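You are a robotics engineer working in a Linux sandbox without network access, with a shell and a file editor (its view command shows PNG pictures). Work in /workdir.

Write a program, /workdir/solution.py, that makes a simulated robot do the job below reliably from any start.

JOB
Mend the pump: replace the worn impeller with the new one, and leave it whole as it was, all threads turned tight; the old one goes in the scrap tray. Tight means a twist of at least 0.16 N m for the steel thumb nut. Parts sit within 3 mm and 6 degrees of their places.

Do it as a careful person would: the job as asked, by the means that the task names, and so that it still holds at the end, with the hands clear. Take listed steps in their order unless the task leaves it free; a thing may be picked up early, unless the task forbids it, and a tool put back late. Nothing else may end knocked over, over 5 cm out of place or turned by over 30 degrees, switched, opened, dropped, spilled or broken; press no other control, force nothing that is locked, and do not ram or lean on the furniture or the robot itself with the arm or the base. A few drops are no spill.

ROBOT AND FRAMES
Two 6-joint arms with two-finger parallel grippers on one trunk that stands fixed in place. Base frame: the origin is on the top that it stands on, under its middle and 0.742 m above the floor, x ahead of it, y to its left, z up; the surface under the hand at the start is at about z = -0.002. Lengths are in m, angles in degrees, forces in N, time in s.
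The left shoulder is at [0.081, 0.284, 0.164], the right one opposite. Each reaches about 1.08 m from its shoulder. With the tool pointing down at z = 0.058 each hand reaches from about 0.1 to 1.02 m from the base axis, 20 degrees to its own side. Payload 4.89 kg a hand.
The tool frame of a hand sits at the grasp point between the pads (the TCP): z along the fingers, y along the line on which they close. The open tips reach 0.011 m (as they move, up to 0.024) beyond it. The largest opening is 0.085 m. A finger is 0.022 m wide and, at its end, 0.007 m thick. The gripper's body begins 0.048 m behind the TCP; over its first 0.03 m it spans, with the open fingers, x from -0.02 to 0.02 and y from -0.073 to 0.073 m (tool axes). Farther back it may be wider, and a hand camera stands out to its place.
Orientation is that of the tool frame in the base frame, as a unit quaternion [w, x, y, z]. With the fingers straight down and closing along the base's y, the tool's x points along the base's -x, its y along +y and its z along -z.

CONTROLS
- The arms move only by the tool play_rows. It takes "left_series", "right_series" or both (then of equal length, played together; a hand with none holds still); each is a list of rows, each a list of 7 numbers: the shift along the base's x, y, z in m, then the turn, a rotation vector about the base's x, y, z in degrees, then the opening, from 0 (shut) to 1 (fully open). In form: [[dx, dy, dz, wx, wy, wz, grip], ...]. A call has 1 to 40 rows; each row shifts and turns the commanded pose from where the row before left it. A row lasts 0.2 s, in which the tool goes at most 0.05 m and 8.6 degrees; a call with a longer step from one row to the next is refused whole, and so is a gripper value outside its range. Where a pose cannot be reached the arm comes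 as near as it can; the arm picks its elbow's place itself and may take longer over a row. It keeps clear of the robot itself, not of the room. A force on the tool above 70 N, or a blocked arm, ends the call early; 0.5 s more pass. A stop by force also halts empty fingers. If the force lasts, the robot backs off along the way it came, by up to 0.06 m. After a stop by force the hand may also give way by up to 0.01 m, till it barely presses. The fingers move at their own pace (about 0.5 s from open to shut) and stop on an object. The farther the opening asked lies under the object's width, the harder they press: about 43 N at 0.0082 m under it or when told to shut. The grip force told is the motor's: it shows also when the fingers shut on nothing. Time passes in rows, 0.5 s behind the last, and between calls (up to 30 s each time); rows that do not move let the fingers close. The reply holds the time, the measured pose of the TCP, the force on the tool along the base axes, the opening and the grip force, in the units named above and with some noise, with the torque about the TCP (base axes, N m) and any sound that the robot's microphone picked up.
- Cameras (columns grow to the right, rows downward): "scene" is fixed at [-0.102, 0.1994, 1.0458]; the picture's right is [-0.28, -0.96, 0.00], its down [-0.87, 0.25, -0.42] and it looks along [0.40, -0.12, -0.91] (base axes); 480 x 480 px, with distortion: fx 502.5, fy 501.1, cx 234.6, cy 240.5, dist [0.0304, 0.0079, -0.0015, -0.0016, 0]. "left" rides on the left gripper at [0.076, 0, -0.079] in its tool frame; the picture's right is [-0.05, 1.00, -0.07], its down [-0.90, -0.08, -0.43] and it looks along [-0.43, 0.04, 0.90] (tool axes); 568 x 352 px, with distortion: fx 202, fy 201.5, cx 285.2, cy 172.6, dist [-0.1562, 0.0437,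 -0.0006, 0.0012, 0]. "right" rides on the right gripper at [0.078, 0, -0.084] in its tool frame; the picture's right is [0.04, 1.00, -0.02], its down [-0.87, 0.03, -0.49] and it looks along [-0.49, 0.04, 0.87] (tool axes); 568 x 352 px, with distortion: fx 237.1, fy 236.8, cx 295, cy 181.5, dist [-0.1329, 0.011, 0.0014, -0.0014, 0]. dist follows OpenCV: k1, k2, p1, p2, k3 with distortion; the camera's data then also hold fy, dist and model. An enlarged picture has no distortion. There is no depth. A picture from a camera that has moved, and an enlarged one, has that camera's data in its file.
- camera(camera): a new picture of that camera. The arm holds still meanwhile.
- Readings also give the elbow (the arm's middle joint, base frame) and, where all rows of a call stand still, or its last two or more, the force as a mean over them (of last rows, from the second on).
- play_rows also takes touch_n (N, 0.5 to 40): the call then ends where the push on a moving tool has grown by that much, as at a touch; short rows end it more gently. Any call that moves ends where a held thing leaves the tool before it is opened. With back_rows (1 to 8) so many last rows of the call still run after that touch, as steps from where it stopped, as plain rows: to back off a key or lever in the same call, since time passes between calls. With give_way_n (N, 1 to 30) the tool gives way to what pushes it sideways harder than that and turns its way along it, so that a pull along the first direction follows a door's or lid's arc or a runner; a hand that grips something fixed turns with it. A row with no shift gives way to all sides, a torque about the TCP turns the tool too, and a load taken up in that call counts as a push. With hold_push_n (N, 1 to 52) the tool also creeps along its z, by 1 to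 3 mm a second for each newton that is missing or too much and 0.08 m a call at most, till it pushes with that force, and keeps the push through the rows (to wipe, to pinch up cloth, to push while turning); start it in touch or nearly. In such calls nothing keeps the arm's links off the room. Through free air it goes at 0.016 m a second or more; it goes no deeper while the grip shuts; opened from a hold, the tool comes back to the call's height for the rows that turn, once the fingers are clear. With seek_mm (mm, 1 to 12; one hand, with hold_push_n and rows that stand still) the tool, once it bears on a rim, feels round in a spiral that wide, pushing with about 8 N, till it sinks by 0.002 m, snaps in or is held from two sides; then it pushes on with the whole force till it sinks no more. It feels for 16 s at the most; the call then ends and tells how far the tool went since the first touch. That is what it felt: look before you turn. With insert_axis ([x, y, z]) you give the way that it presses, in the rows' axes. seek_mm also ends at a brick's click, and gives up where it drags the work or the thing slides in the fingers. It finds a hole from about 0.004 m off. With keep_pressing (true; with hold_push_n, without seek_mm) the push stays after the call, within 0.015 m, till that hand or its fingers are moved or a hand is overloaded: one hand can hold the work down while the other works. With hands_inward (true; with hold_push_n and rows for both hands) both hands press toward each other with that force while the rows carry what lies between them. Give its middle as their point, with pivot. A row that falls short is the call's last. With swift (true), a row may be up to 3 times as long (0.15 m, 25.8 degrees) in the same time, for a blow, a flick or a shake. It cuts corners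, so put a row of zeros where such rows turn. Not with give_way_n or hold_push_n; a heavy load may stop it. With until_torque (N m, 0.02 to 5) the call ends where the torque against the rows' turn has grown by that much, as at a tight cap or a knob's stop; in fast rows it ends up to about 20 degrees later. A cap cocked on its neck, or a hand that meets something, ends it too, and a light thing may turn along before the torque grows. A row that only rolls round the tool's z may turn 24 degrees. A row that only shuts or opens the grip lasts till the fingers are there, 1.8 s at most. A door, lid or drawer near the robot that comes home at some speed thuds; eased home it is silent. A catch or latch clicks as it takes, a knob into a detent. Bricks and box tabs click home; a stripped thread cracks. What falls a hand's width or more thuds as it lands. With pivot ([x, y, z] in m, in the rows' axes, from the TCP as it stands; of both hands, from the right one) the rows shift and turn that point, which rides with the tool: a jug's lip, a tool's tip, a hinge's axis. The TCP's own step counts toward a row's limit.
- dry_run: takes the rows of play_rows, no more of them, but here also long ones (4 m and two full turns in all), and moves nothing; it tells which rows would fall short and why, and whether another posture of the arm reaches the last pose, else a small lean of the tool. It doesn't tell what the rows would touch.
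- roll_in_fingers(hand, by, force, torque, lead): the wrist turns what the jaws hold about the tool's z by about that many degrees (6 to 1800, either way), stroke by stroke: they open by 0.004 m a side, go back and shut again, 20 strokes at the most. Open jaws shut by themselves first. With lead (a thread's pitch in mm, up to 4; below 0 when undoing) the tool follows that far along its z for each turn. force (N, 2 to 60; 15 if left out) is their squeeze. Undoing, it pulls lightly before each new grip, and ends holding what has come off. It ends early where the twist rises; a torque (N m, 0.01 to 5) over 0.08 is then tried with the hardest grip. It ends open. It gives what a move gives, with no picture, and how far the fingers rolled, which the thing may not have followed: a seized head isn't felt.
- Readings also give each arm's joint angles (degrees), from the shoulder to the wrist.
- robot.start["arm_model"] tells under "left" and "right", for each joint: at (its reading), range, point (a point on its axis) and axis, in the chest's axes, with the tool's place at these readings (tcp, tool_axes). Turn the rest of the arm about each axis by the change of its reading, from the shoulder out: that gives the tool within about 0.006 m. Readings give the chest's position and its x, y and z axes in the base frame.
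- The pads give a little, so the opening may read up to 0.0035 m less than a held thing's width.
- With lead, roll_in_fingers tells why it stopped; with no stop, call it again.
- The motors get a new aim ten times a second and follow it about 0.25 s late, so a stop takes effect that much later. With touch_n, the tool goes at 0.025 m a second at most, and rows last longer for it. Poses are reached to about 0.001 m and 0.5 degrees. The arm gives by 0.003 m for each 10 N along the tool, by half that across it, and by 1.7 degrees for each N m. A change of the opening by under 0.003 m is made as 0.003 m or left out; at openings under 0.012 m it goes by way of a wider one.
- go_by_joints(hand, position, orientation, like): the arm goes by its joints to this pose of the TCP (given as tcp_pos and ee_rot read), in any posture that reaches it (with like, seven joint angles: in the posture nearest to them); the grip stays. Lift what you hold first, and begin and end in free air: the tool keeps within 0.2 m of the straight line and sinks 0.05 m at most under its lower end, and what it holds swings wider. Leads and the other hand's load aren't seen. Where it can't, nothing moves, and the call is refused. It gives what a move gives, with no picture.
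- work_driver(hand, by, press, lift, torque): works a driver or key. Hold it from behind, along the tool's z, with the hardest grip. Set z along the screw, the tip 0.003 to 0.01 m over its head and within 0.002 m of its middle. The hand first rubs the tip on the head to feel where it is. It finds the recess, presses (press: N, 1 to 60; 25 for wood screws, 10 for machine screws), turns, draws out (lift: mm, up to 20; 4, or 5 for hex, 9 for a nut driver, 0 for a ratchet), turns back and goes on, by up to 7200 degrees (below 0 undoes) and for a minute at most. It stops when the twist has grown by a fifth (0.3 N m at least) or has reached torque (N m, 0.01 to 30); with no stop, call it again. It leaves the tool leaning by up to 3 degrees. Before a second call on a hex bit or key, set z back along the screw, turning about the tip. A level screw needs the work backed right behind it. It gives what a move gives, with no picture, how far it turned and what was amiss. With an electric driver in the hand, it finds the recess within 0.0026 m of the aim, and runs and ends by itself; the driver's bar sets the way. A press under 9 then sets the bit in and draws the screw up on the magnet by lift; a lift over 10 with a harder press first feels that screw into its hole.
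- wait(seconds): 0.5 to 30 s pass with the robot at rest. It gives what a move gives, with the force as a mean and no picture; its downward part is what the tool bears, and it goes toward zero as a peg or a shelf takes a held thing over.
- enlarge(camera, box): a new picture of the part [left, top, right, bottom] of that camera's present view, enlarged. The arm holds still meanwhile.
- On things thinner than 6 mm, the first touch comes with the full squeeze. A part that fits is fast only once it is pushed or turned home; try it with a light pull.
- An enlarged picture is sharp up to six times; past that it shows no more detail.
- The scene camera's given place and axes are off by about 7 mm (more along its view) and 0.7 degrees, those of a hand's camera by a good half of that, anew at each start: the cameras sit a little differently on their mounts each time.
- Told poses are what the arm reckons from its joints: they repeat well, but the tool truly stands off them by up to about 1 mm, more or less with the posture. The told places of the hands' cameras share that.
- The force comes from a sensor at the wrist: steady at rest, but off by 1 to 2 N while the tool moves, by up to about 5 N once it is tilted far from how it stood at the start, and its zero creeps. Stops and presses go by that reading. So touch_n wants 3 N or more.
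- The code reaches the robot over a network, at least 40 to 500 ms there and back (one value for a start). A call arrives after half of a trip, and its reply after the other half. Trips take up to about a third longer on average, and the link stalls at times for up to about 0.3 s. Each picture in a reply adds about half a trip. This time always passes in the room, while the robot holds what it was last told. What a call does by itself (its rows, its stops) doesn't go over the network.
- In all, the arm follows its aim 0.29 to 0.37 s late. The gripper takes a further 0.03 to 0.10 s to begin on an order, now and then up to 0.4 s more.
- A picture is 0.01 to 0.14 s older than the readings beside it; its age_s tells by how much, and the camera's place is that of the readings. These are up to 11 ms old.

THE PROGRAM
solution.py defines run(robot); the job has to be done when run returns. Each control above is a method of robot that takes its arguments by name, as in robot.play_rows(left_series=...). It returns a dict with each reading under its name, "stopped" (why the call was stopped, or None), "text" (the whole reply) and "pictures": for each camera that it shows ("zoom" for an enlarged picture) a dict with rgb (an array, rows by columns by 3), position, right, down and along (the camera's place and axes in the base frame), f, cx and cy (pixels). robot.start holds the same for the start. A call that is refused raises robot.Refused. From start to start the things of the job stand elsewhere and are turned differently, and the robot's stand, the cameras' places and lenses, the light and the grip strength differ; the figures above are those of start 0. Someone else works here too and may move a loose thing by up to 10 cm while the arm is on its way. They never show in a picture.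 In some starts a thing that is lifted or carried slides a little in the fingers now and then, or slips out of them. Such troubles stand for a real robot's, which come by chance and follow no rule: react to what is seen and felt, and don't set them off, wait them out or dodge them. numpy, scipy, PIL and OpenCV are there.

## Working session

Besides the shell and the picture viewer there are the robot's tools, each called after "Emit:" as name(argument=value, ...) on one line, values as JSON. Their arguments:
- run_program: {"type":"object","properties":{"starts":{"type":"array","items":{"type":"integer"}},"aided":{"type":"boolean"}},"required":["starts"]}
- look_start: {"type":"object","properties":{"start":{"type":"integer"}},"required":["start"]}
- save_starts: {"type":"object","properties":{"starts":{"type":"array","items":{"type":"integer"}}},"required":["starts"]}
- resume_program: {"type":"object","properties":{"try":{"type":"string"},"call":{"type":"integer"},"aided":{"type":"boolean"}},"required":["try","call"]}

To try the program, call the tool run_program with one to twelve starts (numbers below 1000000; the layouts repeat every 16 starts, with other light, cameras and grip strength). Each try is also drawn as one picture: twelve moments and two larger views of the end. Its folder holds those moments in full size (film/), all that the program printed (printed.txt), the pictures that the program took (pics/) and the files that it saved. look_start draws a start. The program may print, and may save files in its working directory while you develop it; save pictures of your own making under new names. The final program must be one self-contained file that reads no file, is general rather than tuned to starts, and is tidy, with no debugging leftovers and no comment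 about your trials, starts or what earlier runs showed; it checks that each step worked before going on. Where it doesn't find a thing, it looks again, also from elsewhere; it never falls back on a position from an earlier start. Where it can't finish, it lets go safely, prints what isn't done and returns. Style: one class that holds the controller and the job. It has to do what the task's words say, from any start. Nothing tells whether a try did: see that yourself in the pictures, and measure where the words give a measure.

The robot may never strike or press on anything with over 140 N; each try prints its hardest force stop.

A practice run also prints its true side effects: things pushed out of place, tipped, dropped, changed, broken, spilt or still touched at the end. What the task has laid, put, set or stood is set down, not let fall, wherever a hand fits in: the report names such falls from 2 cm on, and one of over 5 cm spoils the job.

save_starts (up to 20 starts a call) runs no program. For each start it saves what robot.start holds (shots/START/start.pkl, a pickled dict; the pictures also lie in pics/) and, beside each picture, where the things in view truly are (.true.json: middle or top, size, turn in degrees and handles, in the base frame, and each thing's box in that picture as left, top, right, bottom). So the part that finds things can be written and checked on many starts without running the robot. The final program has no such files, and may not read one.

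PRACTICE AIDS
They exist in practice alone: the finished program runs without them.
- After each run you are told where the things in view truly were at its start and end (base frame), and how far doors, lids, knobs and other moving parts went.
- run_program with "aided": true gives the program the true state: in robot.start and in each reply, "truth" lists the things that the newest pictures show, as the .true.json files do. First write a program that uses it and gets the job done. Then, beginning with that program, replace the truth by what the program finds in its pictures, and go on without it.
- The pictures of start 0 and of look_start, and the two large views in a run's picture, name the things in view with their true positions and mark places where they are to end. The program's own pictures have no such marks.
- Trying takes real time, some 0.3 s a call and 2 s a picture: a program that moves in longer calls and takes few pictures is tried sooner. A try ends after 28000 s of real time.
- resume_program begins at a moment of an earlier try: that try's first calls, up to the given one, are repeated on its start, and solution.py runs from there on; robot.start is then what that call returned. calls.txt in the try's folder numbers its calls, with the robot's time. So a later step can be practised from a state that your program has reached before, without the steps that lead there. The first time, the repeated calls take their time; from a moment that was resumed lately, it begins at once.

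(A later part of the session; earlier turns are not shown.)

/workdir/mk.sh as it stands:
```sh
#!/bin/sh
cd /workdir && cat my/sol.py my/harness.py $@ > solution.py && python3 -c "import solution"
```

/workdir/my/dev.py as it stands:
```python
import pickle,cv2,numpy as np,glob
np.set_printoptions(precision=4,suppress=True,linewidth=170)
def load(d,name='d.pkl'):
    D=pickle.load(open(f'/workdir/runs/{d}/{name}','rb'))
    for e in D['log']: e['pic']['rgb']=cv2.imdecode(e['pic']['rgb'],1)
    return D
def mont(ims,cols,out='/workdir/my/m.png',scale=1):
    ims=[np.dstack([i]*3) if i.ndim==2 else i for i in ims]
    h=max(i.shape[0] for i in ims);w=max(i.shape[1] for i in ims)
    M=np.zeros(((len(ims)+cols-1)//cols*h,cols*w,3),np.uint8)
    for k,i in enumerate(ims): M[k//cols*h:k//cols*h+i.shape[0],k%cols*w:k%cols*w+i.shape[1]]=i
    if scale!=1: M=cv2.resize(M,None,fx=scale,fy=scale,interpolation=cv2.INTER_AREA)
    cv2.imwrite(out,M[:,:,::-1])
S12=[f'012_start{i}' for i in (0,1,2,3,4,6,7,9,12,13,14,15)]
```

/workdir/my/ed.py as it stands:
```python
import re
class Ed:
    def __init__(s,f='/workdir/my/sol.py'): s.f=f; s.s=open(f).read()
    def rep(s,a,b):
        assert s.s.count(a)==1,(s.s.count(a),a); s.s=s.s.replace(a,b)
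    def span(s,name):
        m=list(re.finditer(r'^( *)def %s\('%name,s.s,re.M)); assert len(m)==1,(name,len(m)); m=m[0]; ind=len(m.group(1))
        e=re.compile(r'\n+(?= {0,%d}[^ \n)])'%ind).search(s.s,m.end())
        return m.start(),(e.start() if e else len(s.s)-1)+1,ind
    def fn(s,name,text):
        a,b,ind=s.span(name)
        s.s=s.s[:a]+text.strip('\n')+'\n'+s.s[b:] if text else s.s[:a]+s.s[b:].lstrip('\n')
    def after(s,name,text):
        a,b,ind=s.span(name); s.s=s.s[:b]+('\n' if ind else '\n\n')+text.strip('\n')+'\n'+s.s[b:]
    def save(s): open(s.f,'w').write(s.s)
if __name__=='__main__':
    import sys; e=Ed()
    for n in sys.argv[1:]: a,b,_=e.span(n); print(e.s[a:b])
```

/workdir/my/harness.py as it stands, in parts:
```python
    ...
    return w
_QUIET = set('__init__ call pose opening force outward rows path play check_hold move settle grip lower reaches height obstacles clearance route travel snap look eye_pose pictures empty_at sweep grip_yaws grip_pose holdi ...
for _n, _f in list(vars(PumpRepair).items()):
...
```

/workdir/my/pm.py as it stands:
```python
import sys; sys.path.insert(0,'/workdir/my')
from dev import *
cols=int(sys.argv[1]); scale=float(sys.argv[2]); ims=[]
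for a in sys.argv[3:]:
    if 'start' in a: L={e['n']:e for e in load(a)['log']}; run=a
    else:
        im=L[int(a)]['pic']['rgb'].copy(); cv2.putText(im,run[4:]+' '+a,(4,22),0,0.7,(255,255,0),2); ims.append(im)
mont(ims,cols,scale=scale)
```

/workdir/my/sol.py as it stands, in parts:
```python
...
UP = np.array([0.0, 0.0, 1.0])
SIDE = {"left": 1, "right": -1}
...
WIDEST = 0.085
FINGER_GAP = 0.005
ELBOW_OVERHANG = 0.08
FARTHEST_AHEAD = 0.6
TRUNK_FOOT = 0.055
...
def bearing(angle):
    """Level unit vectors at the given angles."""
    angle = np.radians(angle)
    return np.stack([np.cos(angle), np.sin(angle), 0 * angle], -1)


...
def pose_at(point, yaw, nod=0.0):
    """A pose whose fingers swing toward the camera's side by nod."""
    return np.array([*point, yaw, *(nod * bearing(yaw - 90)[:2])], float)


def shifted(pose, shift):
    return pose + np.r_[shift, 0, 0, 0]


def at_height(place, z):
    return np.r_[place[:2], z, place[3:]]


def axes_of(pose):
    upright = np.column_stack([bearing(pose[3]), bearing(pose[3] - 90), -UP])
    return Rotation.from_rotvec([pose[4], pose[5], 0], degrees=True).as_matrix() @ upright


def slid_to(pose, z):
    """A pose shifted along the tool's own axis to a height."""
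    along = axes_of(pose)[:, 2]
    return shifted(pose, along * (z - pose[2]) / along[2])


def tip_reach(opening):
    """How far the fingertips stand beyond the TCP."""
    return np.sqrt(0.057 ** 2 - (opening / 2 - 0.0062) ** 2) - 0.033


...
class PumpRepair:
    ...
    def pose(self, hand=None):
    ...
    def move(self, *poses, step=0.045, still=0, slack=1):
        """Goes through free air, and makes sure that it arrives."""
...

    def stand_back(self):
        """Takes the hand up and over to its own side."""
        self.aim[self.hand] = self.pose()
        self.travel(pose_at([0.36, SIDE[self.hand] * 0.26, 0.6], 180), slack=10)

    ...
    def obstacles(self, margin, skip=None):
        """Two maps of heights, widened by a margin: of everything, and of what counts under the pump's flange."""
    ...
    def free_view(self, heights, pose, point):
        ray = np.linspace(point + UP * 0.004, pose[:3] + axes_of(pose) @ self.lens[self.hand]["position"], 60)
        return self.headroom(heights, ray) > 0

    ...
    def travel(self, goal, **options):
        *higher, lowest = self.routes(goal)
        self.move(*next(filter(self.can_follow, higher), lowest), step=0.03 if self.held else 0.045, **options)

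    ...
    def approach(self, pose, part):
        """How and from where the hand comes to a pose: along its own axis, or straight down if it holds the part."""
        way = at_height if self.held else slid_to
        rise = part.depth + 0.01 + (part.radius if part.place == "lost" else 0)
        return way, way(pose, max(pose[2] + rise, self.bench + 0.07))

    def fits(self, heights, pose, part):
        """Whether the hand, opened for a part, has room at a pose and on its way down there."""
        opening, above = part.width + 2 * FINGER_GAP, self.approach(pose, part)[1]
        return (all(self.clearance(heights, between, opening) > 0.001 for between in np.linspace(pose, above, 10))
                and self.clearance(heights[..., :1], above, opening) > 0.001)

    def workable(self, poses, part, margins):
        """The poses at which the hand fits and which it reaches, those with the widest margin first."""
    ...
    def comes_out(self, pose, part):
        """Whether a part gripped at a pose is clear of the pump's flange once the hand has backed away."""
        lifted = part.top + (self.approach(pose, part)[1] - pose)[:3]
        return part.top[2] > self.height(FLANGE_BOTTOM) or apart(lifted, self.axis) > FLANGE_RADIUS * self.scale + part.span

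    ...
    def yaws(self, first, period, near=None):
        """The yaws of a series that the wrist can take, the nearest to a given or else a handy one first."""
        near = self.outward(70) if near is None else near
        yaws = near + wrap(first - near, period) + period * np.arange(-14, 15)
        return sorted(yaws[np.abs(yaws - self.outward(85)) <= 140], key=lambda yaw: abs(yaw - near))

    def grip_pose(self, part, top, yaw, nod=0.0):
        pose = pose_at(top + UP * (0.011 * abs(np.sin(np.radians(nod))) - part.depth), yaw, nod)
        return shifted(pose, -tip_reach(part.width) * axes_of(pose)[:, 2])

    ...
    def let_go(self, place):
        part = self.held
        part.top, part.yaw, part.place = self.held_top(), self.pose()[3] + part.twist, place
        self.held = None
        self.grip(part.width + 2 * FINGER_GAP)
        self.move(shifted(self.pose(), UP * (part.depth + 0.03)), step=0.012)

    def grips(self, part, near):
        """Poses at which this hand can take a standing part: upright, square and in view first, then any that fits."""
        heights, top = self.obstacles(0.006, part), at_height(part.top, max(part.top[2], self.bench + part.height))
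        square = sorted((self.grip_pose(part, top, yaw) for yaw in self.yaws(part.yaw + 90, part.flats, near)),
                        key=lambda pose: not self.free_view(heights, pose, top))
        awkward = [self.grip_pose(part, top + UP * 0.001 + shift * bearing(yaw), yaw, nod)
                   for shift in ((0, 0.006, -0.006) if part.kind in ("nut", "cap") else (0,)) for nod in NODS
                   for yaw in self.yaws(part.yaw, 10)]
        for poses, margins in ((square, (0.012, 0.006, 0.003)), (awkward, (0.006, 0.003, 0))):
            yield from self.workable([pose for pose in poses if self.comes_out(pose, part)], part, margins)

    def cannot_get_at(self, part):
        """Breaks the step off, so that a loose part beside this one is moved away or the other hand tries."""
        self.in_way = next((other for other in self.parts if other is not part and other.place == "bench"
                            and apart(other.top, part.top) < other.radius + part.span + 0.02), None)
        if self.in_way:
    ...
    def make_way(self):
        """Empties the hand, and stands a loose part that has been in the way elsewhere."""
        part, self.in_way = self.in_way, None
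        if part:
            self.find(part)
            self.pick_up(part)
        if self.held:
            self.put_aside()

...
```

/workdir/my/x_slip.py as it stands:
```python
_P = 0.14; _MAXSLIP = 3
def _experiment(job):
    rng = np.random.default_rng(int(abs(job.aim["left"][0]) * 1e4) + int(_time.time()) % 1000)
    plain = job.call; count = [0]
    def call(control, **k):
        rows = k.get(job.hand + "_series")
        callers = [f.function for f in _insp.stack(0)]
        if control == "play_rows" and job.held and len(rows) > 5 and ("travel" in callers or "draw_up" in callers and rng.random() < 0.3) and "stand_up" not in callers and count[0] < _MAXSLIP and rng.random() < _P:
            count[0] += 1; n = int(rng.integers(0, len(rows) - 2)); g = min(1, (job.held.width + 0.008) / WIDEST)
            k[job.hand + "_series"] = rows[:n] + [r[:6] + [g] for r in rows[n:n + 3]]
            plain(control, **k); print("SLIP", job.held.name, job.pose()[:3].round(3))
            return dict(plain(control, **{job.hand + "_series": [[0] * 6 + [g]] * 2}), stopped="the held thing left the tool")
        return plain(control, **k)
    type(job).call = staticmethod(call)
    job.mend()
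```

Emit:
run_program(starts=[0,4,13,7], aided=true)

```text
start 0: the program ran to its end; ended at 997 s after 624 calls; force stops 1, the hardest at 95 N; side effects: none; picture: runs/036_start0/film.png
truly, at the start (base frame, m): new impeller middle [0.278, 0.082, 0.005], turned -20.0 degrees; pump housing middle [0.188, 0.055, 0.1], turned -93.0 degrees; steel thumb nut middle [0.24, 0.053, 0.115], turned 50.0 degrees; steel thumb nut middle [0.163, 0.102, 0.114], turned -93.0 degrees; steel thumb nut middle [0.159, 0.011, 0.115], turned -76.0 degrees; worn impeller middle [0.187, 0.055, 0.077], turned -93.0 degrees; scrap top [0.105, -0.167, 0.002], turned -174.0 degrees; leaflet middle [0.48, 0.113, 0.122], turned -86.0 degrees
truly, at the end (base frame, m): new impeller middle [0.225, -0.074, 0.005], turned -1.0 degrees; pump housing middle [0.187, 0.055, 0.1], turned -92.0 degrees; steel thumb nut middle [0.24, 0.053, 0.115], turned 50.0 degrees; steel thumb nut middle [0.24, 0.181, 0.005], turned -12.0 degrees; steel thumb nut middle [0.159, 0.011, 0.115], turned -76.0 degrees; worn impeller middle [0.187, 0.055, 0.077], turned -93.0 degrees; scrap top [0.105, -0.167, 0.002], turned -174.0 degrees
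186 363.3 TUCKED nut r 0.067 a -26 nod 28
235 431.5 first thumb nut has been moved
238 433.7 arm does not get where it has to (stopped in row 3 (right hand): force on tool passed its limit at 95 N (readings are fr
308 530.3 ok
333 569.9 TUCKED impeller r 0.090 a -30 nod -20
387 644.6 new impeller cannot be gripped squarely
411 677.5 ok
433 715.5 TUCKED nut r 0.076 a 9 nod -20
495 804.0 first thumb nut cannot be gripped squarely
518 840.0 ok
540 875.4 TUCKED impeller r 0.082 a 0 nod -20
596 955.3 new impeller cannot be gripped squarely
622 990.6 ok

start 4: the program ran to its end; ended at 1092 s after 814 calls; force stops 0; side effects: none; picture: runs/036_start4/film.png
truly, at the start (base frame, m): new impeller middle [0.219, -0.209, 0.004], turned -141.0 degrees; pump housing middle [0.174, -0.08, 0.112], turned -94.0 degrees; steel thumb nut middle [0.233, -0.084, 0.13], turned -92.0 degrees; steel thumb nut middle [0.147, -0.025, 0.129], turned -179.0 degrees; steel thumb nut middle [0.14, -0.129, 0.128], turned -94.0 degrees; scrap top [0.012, -0.21, 0.0], turned -94.0 degrees; leaflet middle [0.433, -0.144, 0.121], turned -92.0 degrees
truly, at the end (base frame, m): new impeller middle [0.271, -0.196, 0.004], turned 120.0 degrees; pump housing middle [0.174, -0.08, 0.112], turned -94.0 degrees; steel thumb nut middle [0.233, -0.084, 0.13], turned -92.0 degrees; steel thumb nut middle [0.151, 0.06, 0.003], turned 120.0 degrees; steel thumb nut middle [0.14, -0.129, 0.128], turned -94.0 degrees; scrap top [0.012, -0.21, 0.0], turned -94.0 degrees
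177 367.3 TUCKED nut r 0.078 a 36 nod 28
238 448.8 first thumb nut cannot be gripped squarely
255 473.8 first thumb nut has been moved
326 566.7 ok
369 607.2 TUCKED impeller r 0.079 a -166 nod -20
438 683.4 new impeller cannot be gripped squarely
462 715.4 ok
484 754.7 TUCKED nut r 0.079 a -21 nod -28
575 858.9 first thumb nut cannot be gripped squarely
600 895.2 ok
730 973.0 TUCKED impeller r 0.088 a 30 nod 20
787 1052.1 new impeller cannot be gripped squarely
812 1086.0 ok

start 13: the program ran to its end; ended at 1587 s after 1649 calls; force stops 0; side effects: none; picture: runs/036_start13/film.png
truly, at the start (base frame, m): new impeller middle [0.224, -0.044, 0.001], turned 139.0 degrees; pump housing middle [0.161, 0.084, 0.098], turned -95.0 degrees; steel thumb nut middle [0.214, 0.08, 0.113], turned -157.0 degrees; steel thumb nut middle [0.137, 0.134, 0.114], turned 36.0 degrees; steel thumb nut middle [0.129, 0.04, 0.113], turned 23.0 degrees; scrap top [0.149, -0.159, -0.003], turned -38.0 degrees; leaflet middle [0.409, -0.047, 0.136], turned -103.0 degrees; scrap tray middle [0.149, -0.159, 0.008], turned -38.0 degrees
truly, at the end (base frame, m): new impeller middle [0.209, -0.045, 0.001], turned -30.0 degrees; pump housing middle [0.161, 0.084, 0.098], turned -95.0 degrees; steel thumb nut middle [0.214, 0.08, 0.113], turned -157.0 degrees; steel thumb nut middle [0.225, 0.21, 0.0], turned 86.0 degrees; steel thumb nut middle [0.129, 0.04, 0.113], turned 23.0 degrees; scrap top [0.149, -0.159, -0.003], turned -38.0 degrees
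172 360.2 TUCKED nut r 0.078 a 58 nod 28
232 453.3 first thumb nut cannot be gripped squarely
257 495.6 ok
316 550.8 TUCKED impeller r 0.084 a 149 nod -10
373 647.1 new impeller cannot be gripped squarely
398 687.9 ok
1090 1007.7 TUCKED nut r 0.079 a 166 nod -10
1372 1173.9 first thumb nut has been moved
1513 1348.2 first thumb nut cannot be gripped squarely
1536 1388.3 ok
1565 1435.9 TUCKED impeller r 0.088 a -23 nod 28
1621 1535.1 new impeller cannot be gripped squarely
1647 1581.0 ok

start 7: the program ran to its end; ended at 999 s after 716 calls; force stops 7, the hardest at 105 N; side effects: none; picture: runs/036_start7/film.png
truly, at the start (base frame, m): new impeller middle [0.243, -0.177, 0.004], turned -14.0 degrees; pump housing middle [0.158, -0.114, 0.109], turned -88.0 degrees; steel thumb nut middle [0.216, -0.111, 0.126], turned 170.0 degrees; steel thumb nut middle [0.127, -0.065, 0.124], turned -88.0 degrees; steel thumb nut middle [0.131, -0.166, 0.126], turned 170.0 degrees; scrap top [0.281, -0.406, 0.0], turned 23.0 degrees; leaflet middle [0.412, -0.034, 0.121], turned -76.0 degrees; scrap tray middle [0.281, -0.406, 0.011], turned 23.0 degrees
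truly, at the end (base frame, m): new impeller middle [0.181, 0.028, 0.004], turned -30.0 degrees; pump housing middle [0.158, -0.114, 0.109], turned -88.0 degrees; steel thumb nut middle [0.217, -0.116, 0.003], turned -111.0 degrees; steel thumb nut middle [0.127, -0.065, 0.124], turned -88.0 degrees; steel thumb nut middle [0.131, -0.166, 0.126], turned 170.0 degrees; scrap top [0.281, -0.406, 0.0], turned 23.0 degrees; leaflet middle [0.412, -0.034, 0.121], turned -76.0 degrees; scrap tray middle [0.281, -0.406, 0.011], turned 23.0 degrees
RuntimeError: the arm does not get where it has to (stopped in row 2 (right hand): the force on the tool passed its limit at 105 N (the readings are f
 row 2 (right hand): force on tool passed its limit at 72 N (readings are fr
707 995.0 arm does not get where it has to (stopped in row 2 (right hand): force on tool passed its limit at 80 N (readings are fr
710 996.3 arm does not get where it has to (stopped in row 2 (right hand): force on tool passed its limit at 82 N (readings are fr
713 997.7 arm does not get where it has to (stopped in row 2 (right hand): force on tool passed its limit at 79 N (readings are fr
716 999.0 arm does not get where it has to (stopped in row 2 (right hand): force on tool passed its limit at 105 N (readings are f
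```

```bash
cd /workdir; ./hl 036_start4 245 256 150; grep -n "PRINT" runs/036_start7/log.txt | cut -c1-120 | head -12; ./lg 036_start0 233 235 150;  ./lg 036_start13 1370 1372 150 | head -5
```

```text
245 < sight True <first nut bench [0.149 0.060 0.010] y-479.8>
245 > pick_up <first nut bench [0.149 0.060 0.010] y-479.8>, None
245 > headroom <arr>, <arr>
245 < headroom 0.020
245 > headroom <arr>, <arr>
245 < headroom 0.020
245 > headroom <arr>, <arr>
245 < headroom -0.040
245 > headroom <arr>, <arr>
245 < headroom -0.008
245 > headroom <arr>, <arr>
245 < headroom 0.014
245 > headroom <arr>, <arr>
245 < headroom 0.020
245 > headroom <arr>, <arr>
245 < headroom 0.020
245 > headroom <arr>, <arr>
245 < headroom 0.020
245 > headroom <arr>, <arr>
245 < headroom 0.020
245 > headroom <arr>, <arr>
245 < headroom 0.020
245 > headroom <arr>, <arr>
245 < headroom 0.020
245 > headroom <arr>, <arr>
245 < headroom 0.020
245 > headroom <arr>, <arr>
245 < headroom 0.020
245 > headroom <arr>, <arr>
245 < headroom 0.020
245 > comes_out [0.149 0.060 0.022 250.197 0. 0. ], <first nut bench [0.149 0.060 0.010] y-479.8>
245 > approach [0.149 0.060 0.022 250.197 0. 0. ], <first nut bench [0.149 0.060 0.010] y-479.8>
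245 < approach (<function slid_to at 0x7f4afe45be20>, [0.149 0.060 0.063 250.197 0. 0. ]) <first nut bench [0.149 0.060 0.010] y-479.8>
245 < comes_out True <first nut bench [0.149 0.060 0.010] y-479.8>
245 > comes_out [0.149 0.060 0.022 230.197 0. 0. ], <first nut bench [0.149 0.060 0.010] y-479.8>
245 > approach [0.149 0.060 0.022 230.197 0. 0. ], <first nut bench [0.149 0.060 0.010] y-479.8>
245 < approach (<function slid_to at 0x7f4afe45be20>, [0.149 0.060 0.063 230.197 0. 0. ]) <first nut bench [0.149 0.060 0.010] y-479.8>
245 < comes_out True <first nut bench [0.149 0.060 0.010] y-479.8>
245 > comes_out [0.149 0.060 0.022 290.197 0. 0. ], <first nut bench [0.149 0.060 0.010] y-479.8>
245 > approach [0.149 0.060 0.022 290.197 0. 0. ], <first nut bench [0.149 0.060 0.010] y-479.8>
245 < approach (<function slid_to at 0x7f4afe45be20>, [0.149 0.060 0.063 290.197 0. 0. ]) <first nut bench [0.149 0.060 0.010] y-479.8>
245 < comes_out True <first nut bench [0.149 0.060 0.010] y-479.8>
245 > comes_out [0.149 0.060 0.022 190.197 0. 0. ], <first nut bench [0.149 0.060 0.010] y-479.8>
245 > approach [0.149 0.060 0.022 190.197 0. 0. ], <first nut bench [0.149 0.060 0.010] y-479.8>
245 < approach (<function slid_to at 0x7f4afe45be20>, [0.149 0.060 0.063 190.197 0. 0. ]) <first nut bench [0.149 0.060 0.010] y-479.8>
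245 < comes_out True <first nut bench [0.149 0.060 0.010] y-479.8>
245 > comes_out [0.149 0.060 0.022 310.197 0. 0. ], <first nut bench [0.149 0.060 0.010] y-479.8>
245 > approach [0.149 0.060 0.022 310.197 0. 0. ], <first nut bench [0.149 0.060 0.010] y-479.8>
245 < approach (<function slid_to at 0x7f4afe45be20>, [0.149 0.060 0.063 310.197 0. 0. ]) <first nut bench [0.149 0.060 0.010] y-479.8>
245 < comes_out True <first nut bench [0.149 0.060 0.010] y-479.8>
245 > comes_out [0.149 0.060 0.022 170.197 0. 0. ], <first nut bench [0.149 0.060 0.010] y-479.8>
245 > approach [0.149 0.060 0.022 170.197 0. 0. ], <first nut bench [0.149 0.060 0.010] y-479.8>
245 < approach (<function slid_to at 0x7f4afe45be20>, [0.149 0.060 0.063 170.197 0. 0. ]) <first nut bench [0.149 0.060 0.010] y-479.8>
245 < comes_out True <first nut bench [0.149 0.060 0.010] y-479.8>
245 > comes_out [0.149 0.060 0.022 330.197 0. 0. ], <first nut bench [0.149 0.060 0.010] y-479.8>
245 > approach [0.149 0.060 0.022 330.197 0. 0. ], <first nut bench [0.149 0.060 0.010] y-479.8>
245 < approach (<function slid_to at 0x7f4afe45be20>, [0.149 0.060 0.063 330.197 0. 0. ]) <first nut bench [0.149 0.060 0.010] y-479.8>
245 < comes_out True <first nut bench [0.149 0.060 0.010] y-479.8>
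245 > comes_out [0.149 0.060 0.022 150.197 0. 0. ], <first nut bench [0.149 0.060 0.010] y-479.8>
245 > approach [0.149 0.060 0.022 150.197 0. 0. ], <first nut bench [0.149 0.060 0.010] y-479.8>
245 < approach (<function slid_to at 0x7f4afe45be20>, [0.149 0.060 0.063 150.197 0. 0. ]) <first nut bench [0.149 0.060 0.010] y-479.8>
245 < comes_out True <first nut bench [0.149 0.060 0.010] y-479.8>
245 > comes_out [0.149 0.060 0.022 350.197 0. 0. ], <first nut bench [0.149 0.060 0.010] y-479.8>
245 > approach [0.149 0.060 0.022 350.197 0. 0. ], <first nut bench [0.149 0.060 0.010] y-479.8>
245 < approach (<function slid_to at 0x7f4afe45be20>, [0.149 0.060 0.063 350.197 0. 0. ]) <first nut bench [0.149 0.060 0.010] y-479.8>
245 < comes_out True <first nut bench [0.149 0.060 0.010] y-479.8>
245 > comes_out [0.149 0.060 0.022 130.197 0. 0. ], <first nut bench [0.149 0.060 0.010] y-479.8>
245 > approach [0.149 0.060 0.022 130.197 0. 0. ], <first nut bench [0.149 0.060 0.010] y-479.8>
245 < approach (<function slid_to at 0x7f4afe45be20>, [0.149 0.060 0.063 130.197 0. 0. ]) <first nut bench [0.149 0.060 0.010] y-479.8>
245 < comes_out True <first nut bench [0.149 0.060 0.010] y-479.8>
245 > comes_out [0.149 0.060 0.022 370.197 0. 0. ], <first nut bench [0.149 0.060 0.010] y-479.8>
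245 > approach [0.149 0.060 0.022 370.197 0. 0. ], <first nut bench [0.149 0.060 0.010] y-479.8>
245 < approach (<function slid_to at 0x7f4afe45be20>, [0.149 0.060 0.063 370.197 0. 0. ]) <first nut bench [0.149 0.060 0.010] y-479.8>
245 < comes_out True <first nut bench [0.149 0.060 0.010] y-479.8>
245 > comes_out [0.149 0.060 0.022 390.197 0. 0. ], <first nut bench [0.149 0.060 0.010] y-479.8>
245 > approach [0.149 0.060 0.022 390.197 0. 0. ], <first nut bench [0.149 0.060 0.010] y-479.8>
245 < approach (<function slid_to at 0x7f4afe45be20>, [0.149 0.060 0.063 390.197 0. 0. ]) <first nut bench [0.149 0.060 0.010] y-479.8>
245 < comes_out True <first nut bench [0.149 0.060 0.010] y-479.8>
245 > comes_out [0.149 0.060 0.022 270.197 0. 0. ], <first nut bench [0.149 0.060 0.010] y-479.8>
245 > approach [0.149 0.060 0.022 270.197 0. 0. ], <first nut bench [0.149 0.060 0.010] y-479.8>
245 < approach (<function slid_to at 0x7f4afe45be20>, [0.149 0.060 0.063 270.197 0. 0. ]) <first nut bench [0.149 0.060 0.010] y-479.8>
245 < comes_out True <first nut bench [0.149 0.060 0.010] y-479.8>
245 > comes_out [0.149 0.060 0.022 210.197 0. 0. ], <first nut bench [0.149 0.060 0.010] y-479.8>
245 > approach [0.149 0.060 0.022 210.197 0. 0. ], <first nut bench [0.149 0.060 0.010] y-479.8>
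245 < approach (<function slid_to at 0x7f4afe45be20>, [0.149 0.060 0.063 210.197 0. 0. ]) <first nut bench [0.149 0.060 0.010] y-479.8>
245 < comes_out True <first nut bench [0.149 0.060 0.010] y-479.8>
245 > fits <arr>, [0.149 0.060 0.022 250.197 0. 0. ], <first nut bench [0.149 0.060 0.010] y-479.8>
245 > approach [0.149 0.060 0.022 250.197 0. 0. ], <first nut bench [0.149 0.060 0.010] y-479.8>
245 < approach (<function slid_to at 0x7f4afe45be20>, [0.149 0.060 0.063 250.197 0. 0. ]) <first nut bench [0.149 0.060 0.010] y-479.8>
245 > headroom <arr>, <arr>
245 < headroom -0.040
245 < fits False <first nut bench [0.149 0.060 0.010] y-479.8>
245 > fits <arr>, [0.149 0.060 0.022 230.197 0. 0. ], <first nut bench [0.149 0.060 0.010] y-479.8>
245 > approach [0.149 0.060 0.022 230.197 0. 0. ], <first nut bench [0.149 0.060 0.010] y-479.8>
245 < approach (<function slid_to at 0x7f4afe45be20>, [0.149 0.060 0.063 230.197 0. 0. ]) <first nut bench [0.149 0.060 0.010] y-479.8>
245 > headroom <arr>, <arr>
245 < headroom -0.016
245 < fits False <first nut bench [0.149 0.060 0.010] y-479.8>
245 > fits <arr>, [0.149 0.060 0.022 290.197 0. 0. ], <first nut bench [0.149 0.060 0.010] y-479.8>
245 > approach [0.149 0.060 0.022 290.197 0. 0. ], <first nut bench [0.149 0.060 0.010] y-479.8>
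245 < approach (<function slid_to at 0x7f4afe45be20>, [0.149 0.060 0.063 290.197 0. 0. ]) <first nut bench [0.149 0.060 0.010] y-479.8>
245 > headroom <arr>, <arr>
245 < headroom -0.040
245 < fits False <first nut bench [0.149 0.060 0.010] y-479.8>
245 > fits <arr>, [0.149 0.060 0.022 190.197 0. 0. ], <first nut bench [0.149 0.060 0.010] y-479.8>
245 > approach [0.149 0.060 0.022 190.197 0. 0. ], <first nut bench [0.149 0.060 0.010] y-479.8>
245 < approach (<function slid_to at 0x7f4afe45be20>, [0.149 0.060 0.063 190.197 0. 0. ]) <first nut bench [0.149 0.060 0.010] y-479.8>
245 > headroom <arr>, <arr>
245 < headroom -0.055
245 < fits False <first nut bench [0.149 0.060 0.010] y-479.8>
245 > fits <arr>, [0.149 0.060 0.022 310.197 0. 0. ], <first nut bench [0.149 0.060 0.010] y-479.8>
245 > approach [0.149 0.060 0.022 310.197 0. 0. ], <first nut bench [0.149 0.060 0.010] y-479.8>
245 < approach (<function slid_to at 0x7f4afe45be20>, [0.149 0.060 0.063 310.197 0. 0. ]) <first nut bench [0.149 0.060 0.010] y-479.8>
245 > headroom <arr>, <arr>
245 < headroom -0.021
245 < fits False <first nut bench [0.149 0.060 0.010] y-479.8>
245 > fits <arr>, [0.149 0.060 0.022 170.197 0. 0. ], <first nut bench [0.149 0.060 0.010] y-479.8>
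245 > approach [0.149 0.060 0.022 170.197 0. 0. ], <first nut bench [0.149 0.060 0.010] y-479.8>
245 < approach (<function slid_to at 0x7f4afe45be20>, [0.149 0.060 0.063 170.197 0. 0. ]) <first nut bench [0.149 0.060 0.010] y-479.8>
245 > headroom <arr>, <arr>
245 < headroom -0.074
245 < fits False <first nut bench [0.149 0.060 0.010] y-479.8>
245 > fits <arr>, [0.149 0.060 0.022 330.197 0. 0. ], <first nut bench [0.149 0.060 0.010] y-479.8>
245 > approach [0.149 0.060 0.022 330.197 0. 0. ], <first nut bench [0.149 0.060 0.010] y-479.8>
245 < approach (<function slid_to at 0x7f4afe45be20>, [0.149 0.060 0.063 330.197 0. 0. ]) <first nut bench [0.149 0.060 0.010] y-479.8>
245 > headroom <arr>, <arr>
245 < headroom 0.006
245 > headroom <arr>, <arr>
245 < headroom 0.010
245 > headroom <arr>, <arr>
245 < headroom 0.015
245 > headroom <arr>, <arr>
245 < headroom 0.019
245 > headroom <arr>, <arr>
245 < headroom 0.024
245 > headroom <arr>, <arr>
245 < headroom 0.028
245 > headroom <arr>, <arr>
245 < headroom 0.033
245 > headroom <arr>, <arr>
245 < headroom 0.038
245 > headroom <arr>, <arr>
245 < headroom 0.042
245 > headroom <arr>, <arr>
245 < headroom 0.047
245 > headroom <arr>, <arr>
245 < headroom 0.047
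245 < fits True <first nut bench [0.149 0.060 0.010] y-479.8>
245 > approach [0.149 0.060 0.022 330.197 0. 0. ], <first nut bench [0.149 0.060 0.010] y-479.8>
245 < approach (<function slid_to at 0x7f4afe45be20>, [0.149 0.060 0.063 330.197 0. 0. ]) <first nut bench [0.149 0.060 0.010] y-479.8>
245 > headroom <arr>, <arr>
245 < headroom 0.130
245 > headroom <arr>, <arr>
245 < headroom 0.130
245 > headroom <arr>, <arr>
245 < headroom 0.130
245 > headroom <arr>, <arr>
245 < headroom 0.130
245 > headroom <arr>, <arr>
245 < headroom 0.130
245 > headroom <arr>, <arr>
245 < headroom 0.130
245 > headroom <arr>, <arr>
245 < headroom 0.130
245 > headroom <arr>, <arr>
245 < headroom 0.116
245 > headroom <arr>, <arr>
245 < headroom 0.149
245 > headroom <arr>, <arr>
245 < headroom 0.149
245 > headroom <arr>, <arr>
245 < headroom 0.159
245 > headroom <arr>, <arr>
245 < headroom 0.159
245 > headroom <arr>, <arr>
245 < headroom 0.159
246 > approach [0.149 0.060 0.022 330.197 0. 0. ], <first nut bench [0.149 0.060 0.010] y-479.8>
246 < approach (<function slid_to at 0x7f4afe45be20>, [0.149 0.060 0.063 330.197 0. 0. ]) <first nut bench [0.149 0.060 0.010] y-479.8>
246 > headroom <arr>, <arr>
246 < headroom 0.130
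246 > headroom <arr>, <arr>
246 < headroom 0.130
246 > headroom <arr>, <arr>
246 < headroom 0.130
246 > headroom <arr>, <arr>
246 < headroom 0.130
246 > headroom <arr>, <arr>
246 < headroom 0.130
246 > headroom <arr>, <arr>
246 < headroom 0.130
246 > headroom <arr>, <arr>
246 < headroom 0.130
246 > headroom <arr>, <arr>
246 < headroom 0.116
246 > headroom <arr>, <arr>
246 < headroom 0.149
246 > headroom <arr>, <arr>
246 < headroom 0.149
246 > headroom <arr>, <arr>
246 < headroom 0.159
246 > headroom <arr>, <arr>
246 < headroom 0.159
246 > headroom <arr>, <arr>
246 < headroom 0.159
249 . play 11 {'touch_n': 5} [0.148 0.060 0.024 330.092] F [-0.4, -1.4, 1.0] Tz 0.01 o 0.035 g 0.0 
254 > approach [0.149 0.060 0.022 330.197 0. 0. ], <first nut bench [0.149 0.060 0.010] y-479.8>
254 < approach (<function slid_to at 0x7f4afe45be20>, [0.149 0.060 0.063 330.197 0. 0. ]) <first nut bench [0.149 0.060 0.010] y-479.8>
254 > headroom <arr>, <arr>
254 < headroom 0.020
255 TRUE nut (0.205, 0.039, 0.003) -49.0 0
255 !! pick_up LookupError('the first nut has been moved')
255 PRINT first nut has been moved
255 > make_way 
255 > headroom <arr>, <arr>
255 < headroom 0.020
255 > headroom <arr>, <arr>
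255 < headroom 0.176
255 > headroom <arr>, <arr>
255 < headroom -0.010
255 > headroom <arr>, <arr>
255 < headroom -0.010
256 > headroom <arr>, <arr>
256 < headroom -0.010
256 > headroom <arr>, <arr>
256 < headroom -0.010
6170: 174  333.5 PRINT TUCKED nut r 0.066 a -3 nod 45
8306: 283  454.8 PRINT first thumb nut is out of reach
17557: 408  608.8 PRINT first thumb nut cannot be gripped squarely
17956: 432  641.9 PRINT ok
24343: 458  686.1 PRINT TUCKED impeller r 0.083 a 25 nod 28
26453: 516  757.8 PRINT new impeller cannot be gripped squarely
26818: 541  795.1 PRINT ok
31130: 564  832.0 PRINT TUCKED nut r 0.070 a -5 nod 35
38207: 682  962.7 PRINT fingers did not close on first thumb nut
42943: 698  990.8 PRINT fingers did not close on first thumb nut
43096: 701  992.3 PRINT arm does not get where it has to (stopped in row 3 (right hand): force on tool passed its limit 
43279: 704  993.6 PRINT arm does not get where it has to (stopped in row 2 (right hand): force on tool passed its limit 
 233 430.1 . play 1 [0.2529 0.0213 0.0271 329.293 ] F [1.0, -0.4, 1.1] Tz 0.02 o 0.0325 g 0.0 
 234 431.5 . play 3 [0.2529 0.0214 0.0271 329.293 ] F [1.1, -0.5, 1.0] Tz 0.02 o 0.0325 g 0.1 
 234 431.5 > approach [0.2533 0.0213 0.0272 329.4165 14.2462 24.1049], <first nut bench [0.2437 0.0269 0.0098] y-100.6>
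 234 431.5 < approach (<function slid_to at 0x7f514d043e20>, [0.2714 0.0105 0.0668 329.4165 14.2462 24.1049]) <first nut bench [0.2437 0.0269 0.0098] 
 234 431.5 > headroom <arr>, <arr>
 234 431.5 < headroom 0.0170
 235 431.5 TRUE nut (0.319, 0.013, 0.005) -165.0 0 rel [66.1 -8.4 -22.1]
 235 431.5 TRUE nut (0.159, 0.011, 0.115) -76.0 0 rel [-93.9 -10.4 87.9]
 235 431.5 < find_face <face s-0.01 f0.12 z0.9619 [0.2443 0.0284 0.0098]>
 235 431.5 !! pick_up LookupError('the first nut has been moved')
 235 431.5 !! fetch LookupError('the first nut has been moved')
 235 431.5 PRINT first nut has been moved
 235 431.5 > make_way 
 235 431.5 > fetch <first nut bench [0.2437 0.0269 0.0098] y-100.6>
 235 431.5 > find <first nut bench [0.2437 0.0269 0.0098] y-100.6>
 235 431.5 > sight <first nut bench [0.2437 0.0269 0.0098] y-100.6>
 235 431.5 > headroom <arr>, <arr>
 235 431.5 < headroom 0.0170
 235 431.5 > headroom <arr>, <arr>
 235 431.5 < headroom 0.0173
 235 431.5 > headroom <arr>, <arr>
 235 431.5 < headroom -0.1182
 235 431.5 > headroom <arr>, <arr>
 235 431.5 < headroom -0.1182
 235 431.5 > headroom <arr>, <arr>
 235 431.5 < headroom -0.1177
 235 431.5 > headroom <arr>, <arr>
 235 431.5 < headroom -0.1169
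 235 431.5 > headroom <arr>, <arr>
 235 431.5 < headroom -0.1174
1370 1172.3 . play 1 [0.0774 0.1102 0.0219 140.0731] F [-0.2, 0.6, -1.3] Tz 0.0 o 0.0324 g 0.1 
1371 1173.9 . play 3 [0.0774 0.1102 0.0219 140.0731] F [-0.2, 0.7, -1.1] Tz 0.0 o 0.0324 g 0.0 
1371 1173.9 > approach [0.078 0.1098 0.0219 140.2591 -6.3932 -7.6894], <first nut bench [0.0858 0.1033 0.0059] y-49.7>
1371 1173.9 < approach (<function slid_to at 0x7f2799523e20>, [0.0726 0.1143 0.0621 140.2591 -6.3932 -7.6894]) <first nut bench [0.0858 0.1033 0.0059]
1371 1173.9 > headroom <arr>, <arr>
```

```bash
cd /workdir; sed -i "s/raised view_from'/raised view_from headroom approach fits comes_out'/" my/harness.py; for r in runs/036_* runs/035_*; do grep -v "[<>] \(headroom\|approach\|fits\|comes_out\)" $r/log.txt > /tmp/l && cp /tmp/l $r/log.txt; done; ./lg 036_start7 560 698 170 | grep "TRUE nut (0.2\|sight True\|find_lying\|touch_n\|g [1-9]\|> pick_up\|> stand_up\|PRINT" | tail -22; ./lg 036_start13 1372 1372 150 | head -3
```

```text
 560 823.4 . play 28 [0.2688 -0.1324 0.0657 159.8309] F [-0.7, 0.2, 0.1] Tz 0.01 o 0.0248 g 36.6 
 561 827.2 . play 16 {'touch_n': 8} [0.2432 -0.1234 0.0278 159.8309] F [-1.0, 0.7, 0.3] Tz 0.04 o 0.0248 g 37.2 
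 562 829.1 . play 4 {'touch_n': 4} [0.2431 -0.1228 0.0256 159.8309] F [-0.5, 0.1, 0.8] Tz -0.01 o 0.0248 g 37.1 ['stopped in row 4: touch']
 564 832.0 PRINT TUCKED nut r 0.070 a -5 nod 35
 568 840.0 TRUE nut (0.23, -0.118, 0.003) -111.0 0 rel [10.6 -10.3 -232.4]
 634 911.0 < find_lying (0.457, [0.2304 -0.1185 0.0022], [-0.01 0.06 1. ])
 645 929.7 < find_lying (0.153, [0.095 -0.1098 0.0152], [-0.89 -0.05 -0.44])
 671 945.9 < sight True <first nut lost [0.2295 -0.1179 0.0099] y-250.2>
 671 945.9 > pick_up <first nut bench [0.2295 -0.1179 0.0099] y-250.2>, None
 676 956.6 . play 12 {'touch_n': 5} [0.2492 -0.1211 0.0268 170.1334] F [-0.8, 0.3, 0.8] Tz 0.01 o 0.0348 g 0.2 
 681 961.5 . play 2 [0.2502 -0.1217 0.0274 169.6546] F [-1.0, 0.3, 0.4] Tz 0.02 o 0.0 g 30.2 ['stops so far: 1, the hardest at 70 N', 'stopped in row 1: the force on the 
 682 962.7 PRINT fingers did not close on first nut
 686 970.4 TRUE nut (0.219, -0.121, 0.003) -102.0 0 rel [-13.7 -7.4 -188.6]
 689 973.7 < sight True <first nut bench [0.2185 -0.1212 0.0109] y-250.2>
 689 973.7 > pick_up <first nut bench [0.2185 -0.1212 0.0109] y-250.2>, None
 693 984.5 . play 14 {'touch_n': 5} [0.2393 -0.1321 0.0264 149.8815] F [-1.0, 0.3, 0.6] Tz -0.02 o 0.034 g 0.0 ['stops so far: 1, the hardest at 70 N']
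 697 989.5 . play 2 [0.2405 -0.1332 0.0277 149.3701] F [-0.4, 0.3, 0.7] Tz -0.02 o 0.0 g 29.8 ['stops so far: 1, the hardest at 70 N', 'stopped in row 2: the held thing l
 698 990.8 PRINT fingers did not close on first nut
1372 1173.9 TRUE nut (0.027, 0.117, 0.0) 69.0 0 rel [-50.4 6.8 -21.9]
1372 1173.9 TRUE nut (0.129, 0.04, 0.113) 23.0 0 rel [51.6 -70.2 91.1]
1372 1173.9 < find_face <face s0.04 f0.04 z1.0524 [0.0884 0.1065 0.0059]>
```

```bash
cd /workdir; ./lg 036_start7 676 698 300 | grep "play" | cut -c1-260 | sed -n '1,6p;9,16p'; python3 my/pm.py 3 0.7 036_start7 680 689 696
```

```text
 676 956.6 . play 12 {'touch_n': 5} [0.2492 -0.1211 0.0268 170.1334] F [-0.8, 0.3, 0.8] Tz 0.01 o 0.0348 g 0.2 
 677 957.5 . play 1 [0.2483 -0.1205 0.0257 170.0137] F [-0.5, 0.0, 0.8] Tz -0.01 o 0.0348 g 0.0 
 678 958.4 . play 1 [0.2485 -0.1222 0.0257 170.1334] F [-0.9, 0.8, 0.8] Tz 0.06 o 0.0348 g 0.0 
 679 959.2 . play 1 [0.2491 -0.1214 0.0258 169.535 ] F [-0.7, 0.5, 0.7] Tz 0.01 o 0.0348 g 0.0 
 680 960.5 . play 3 [0.2491 -0.1214 0.0258 169.6546] F [-0.7, 0.6, 0.8] Tz 0.03 o 0.0348 g 0.0 
 681 961.5 . play 2 [0.2502 -0.1217 0.0274 169.6546] F [-1.0, 0.3, 0.4] Tz 0.02 o 0.0 g 30.2 ['stops so far: 1, the hardest at 70 N', 'stopped in row 1: the force on the tool passed its limit at 70 N (the readings are from after the stop)']
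 688 973.7 . play 11 [0.2509 -0.1772 0.1921 284.9537] F [0.8, -0.2, 0.9] Tz 0.0 o 0.034 g 0.1 ['stops so far: 1, the hardest at 70 N']
 692 981.0 . play 27 [0.2716 -0.1518 0.0647 149.8815] F [-1.1, 0.0, 0.3] Tz -0.04 o 0.034 g 0.1 ['stops so far: 1, the hardest at 70 N']
 693 984.5 . play 14 {'touch_n': 5} [0.2393 -0.1321 0.0264 149.8815] F [-1.0, 0.3, 0.6] Tz -0.02 o 0.034 g 0.0 ['stops so far: 1, the hardest at 70 N']
 694 985.5 . play 1 [0.2385 -0.1314 0.0255 149.9137] F [-0.6, 0.1, 0.6] Tz -0.02 o 0.034 g 0.0 ['stops so far: 1, the hardest at 70 N']
 695 986.4 . play 1 [0.2381 -0.1324 0.0256 149.8815] F [-0.7, 0.6, 0.4] Tz 0.04 o 0.034 g 0.0 ['stops so far: 1, the hardest at 70 N']
 696 987.6 . play 3 [0.2381 -0.1324 0.0256 149.9137] F [-0.7, 0.6, 0.4] Tz 0.02 o 0.034 g 0.1 ['stops so far: 1, the hardest at 70 N']
 697 989.5 . play 2 [0.2405 -0.1332 0.0277 149.3701] F [-0.4, 0.3, 0.7] Tz -0.02 o 0.0 g 29.8 ['stops so far: 1, the hardest at 70 N', 'stopped in row 2: the held thing left the tool']
 698 990.8 . play 2 [0.2405 -0.1332 0.0276 149.3701] F [-1.2, 0.3, 0.1] Tz -0.04 o 0.034 g 0.0 ['stops so far: 1, the hardest at 70 N']Traceback (most recent call last):
  File "/workdir/my/pm.py", line 7, in <module>
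    im=L[int(a)]['pic']['rgb'].copy(); cv2.putText(im,run[4:]+' '+a,(4,22),0,0.7,(255,255,0),2); ims.append(im)
       ~^^^^^^^^
KeyError: 680
```

View /workdir/my/m.png

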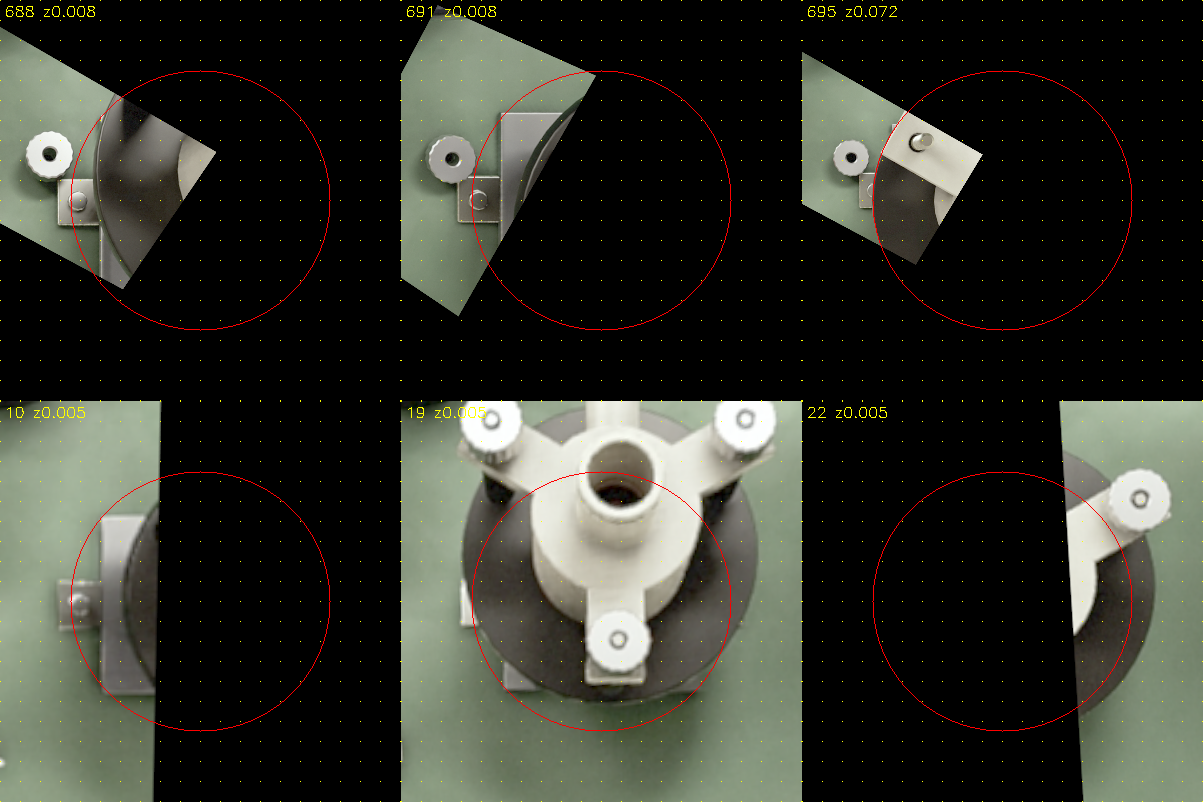

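```bash
cd /workdir/my; cat > /tmp/x.py <<'E'
from ed import *
e=Ed()
e.fn('grips','''    def grips(self, part, near):
        """Poses at which this hand can take a standing part: upright, square and in view first, then any that fits."""
        heights, top = self.obstacles(0.006, part), at_height(part.top, max(part.top[2], self.bench + part.height))

        def holds(pose):
            x, _, z = (top - UP * 0.4 * part.depth - pose[:3]) @ axes_of(pose)
            return abs(x) < 0.0075 and z < tip_reach(part.width) - 0.0015 and self.comes_out(pose, part)

        square = sorted((self.grip_pose(part, top, yaw) for yaw in self.yaws(part.yaw + 90, part.flats, near)),
                        key=lambda pose: not self.free_view(heights, pose, top))
        awkward = (self.grip_pose(part, top + shift * bearing(yaw), yaw, nod)
                   for nod in NODS for shift in (0, 0.006, -0.006) for yaw in self.yaws(part.yaw, 10))
        for poses, margins in ((square, (0.012, 0.006, 0.003)), (awkward, (0.006, 0.003, 0))):
            yield from self.workable(list(filter(holds, poses)), part, margins)
''')
e.rep('''        self.move(shifted(self.pose(), UP * (part.depth + 0.03)), step=0.012)''','''        self.move(slid_to(self.pose(), self.pose()[2] + part.depth + 0.03), step=0.012)''')
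e.fn('stand_back','''    def back_out(self):
        """Draws a hand that is down among the things on the bench back along its own axis."""
        self.aim[self.hand] = self.pose()
        if self.pose()[2] < self.bench + HOVER - 0.005:
            self.move(slid_to(self.pose(), self.bench + HOVER), step=0.01)

    def stand_back(self):
        """Takes the hand up and over to its own side."""
        self.back_out()
        self.travel(pose_at([0.36, SIDE[self.hand] * 0.26, 0.6], 180), slack=10)
''')
e.rep("max(pose[2] + rise, self.bench + 0.07)","max(pose[2] + rise, self.bench + HOVER)")
e.rep("FINGER_GAP = 0.005\n","FINGER_GAP = 0.005\nHOVER = 0.07\n")
e.rep('''        part, self.in_way = self.in_way, None
        if part:''','''        self.back_out()
        part, self.in_way = self.in_way, None
        if part:''')
e.save()
E
PYTHONPATH=. python3 /tmp/x.py; cd ..; ./mk.sh my/x_tuck.py
```

```text
(no output)
```

Emit:
run_program(starts=[7,2], aided=true)

```text
start 7: the program ran to its end; ended at 830 s after 1238 calls; force stops 0; side effects: none; picture: runs/037_start7/film.png
truly, at the start (base frame, m): new impeller middle [0.243, -0.177, 0.004], turned -14.0 degrees; pump housing middle [0.158, -0.114, 0.109], turned -88.0 degrees; steel thumb nut middle [0.216, -0.111, 0.126], turned 170.0 degrees; steel thumb nut middle [0.127, -0.065, 0.124], turned -88.0 degrees; steel thumb nut middle [0.131, -0.166, 0.126], turned 170.0 degrees; scrap top [0.281, -0.406, 0.0], turned 23.0 degrees; leaflet middle [0.412, -0.034, 0.121], turned -76.0 degrees; scrap tray middle [0.281, -0.406, 0.011], turned 23.0 degrees
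truly, at the end (base frame, m): new impeller middle [0.243, -0.177, 0.004], turned -14.0 degrees; pump housing middle [0.158, -0.114, 0.109], turned -88.0 degrees; steel thumb nut middle [0.269, -0.03, 0.003], turned -104.0 degrees; steel thumb nut middle [0.127, -0.065, 0.124], turned -88.0 degrees; steel thumb nut middle [0.131, -0.166, 0.126], turned 170.0 degrees; scrap top [0.281, -0.406, 0.0], turned 23.0 degrees; leaflet middle [0.412, -0.034, 0.121], turned -76.0 degrees; scrap tray middle [0.281, -0.406, 0.011], turned 23.0 degrees
TypeError: 'NoneType' object is not subscriptable

start 2: the program ran to its end; ended at 1023 s after 630 calls; force stops 0; side effects: none; picture: runs/037_start2/film.png
truly, at the start (base frame, m): new impeller middle [0.306, -0.07, 0.007], turned 92.0 degrees; pump housing middle [0.202, 0.042, 0.1], turned -94.0 degrees; shaft cap middle [0.202, 0.042, 0.092], turned -94.0 degrees; steel thumb nut middle [0.253, 0.038, 0.115], turned 126.0 degrees; steel thumb nut middle [0.179, 0.089, 0.114], turned -94.0 degrees; steel thumb nut middle [0.172, -0.001, 0.114], turned 114.0 degrees; worn impeller middle [0.202, 0.042, 0.078], turned -94.0 degrees; scrap top [0.138, -0.171, 0.004], turned -97.0 degrees; leaflet middle [0.498, -0.001, 0.141], turned -92.0 degrees
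truly, at the end (base frame, m): new impeller middle [0.329, 0.0, 0.007], turned 150.0 degrees; pump housing middle [0.202, 0.042, 0.1], turned -94.0 degrees; shaft cap middle [0.202, 0.042, 0.092], turned -94.0 degrees; steel thumb nut middle [0.253, 0.038, 0.115], turned 126.0 degrees; steel thumb nut middle [0.225, 0.179, 0.006], turned -90.0 degrees; steel thumb nut middle [0.172, -0.001, 0.114], turned 114.0 degrees; worn impeller middle [0.202, 0.042, 0.078], turned -94.0 degrees; scrap top [0.138, -0.171, 0.004], turned -97.0 degrees
176 359.8 TUCKED nut r 0.075 a -31 nod -20
237 448.1 first thumb nut cannot be gripped squarely
260 480.9 ok
283 521.6 TUCKED impeller r 0.087 a 18 nod -20
341 596.2 new impeller cannot be gripped squarely
416 702.6 ok
438 735.2 TUCKED nut r 0.077 a 177 nod -10
499 826.3 first thumb nut cannot be gripped squarely
523 860.2 ok
545 894.9 TUCKED impeller r 0.075 a 164 nod -20
605 976.9 new impeller cannot be gripped squarely
628 1015.8 ok
```

```bash
cd /workdir; grep -B1 -A1 "in tuck\|PRINT" runs/037_start7/log.txt | grep "PRINT\|tuck\|reach_round" | cut -c1-160 | tail -8; ./mk.sh my/x_slip.py
```

```text
  File "solution.py", line 1734, in tuck
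    above = job.reach_round(part, p); job.close_on(part, 0.8 * part.width); job.now_holding(part); job.move(above)
```

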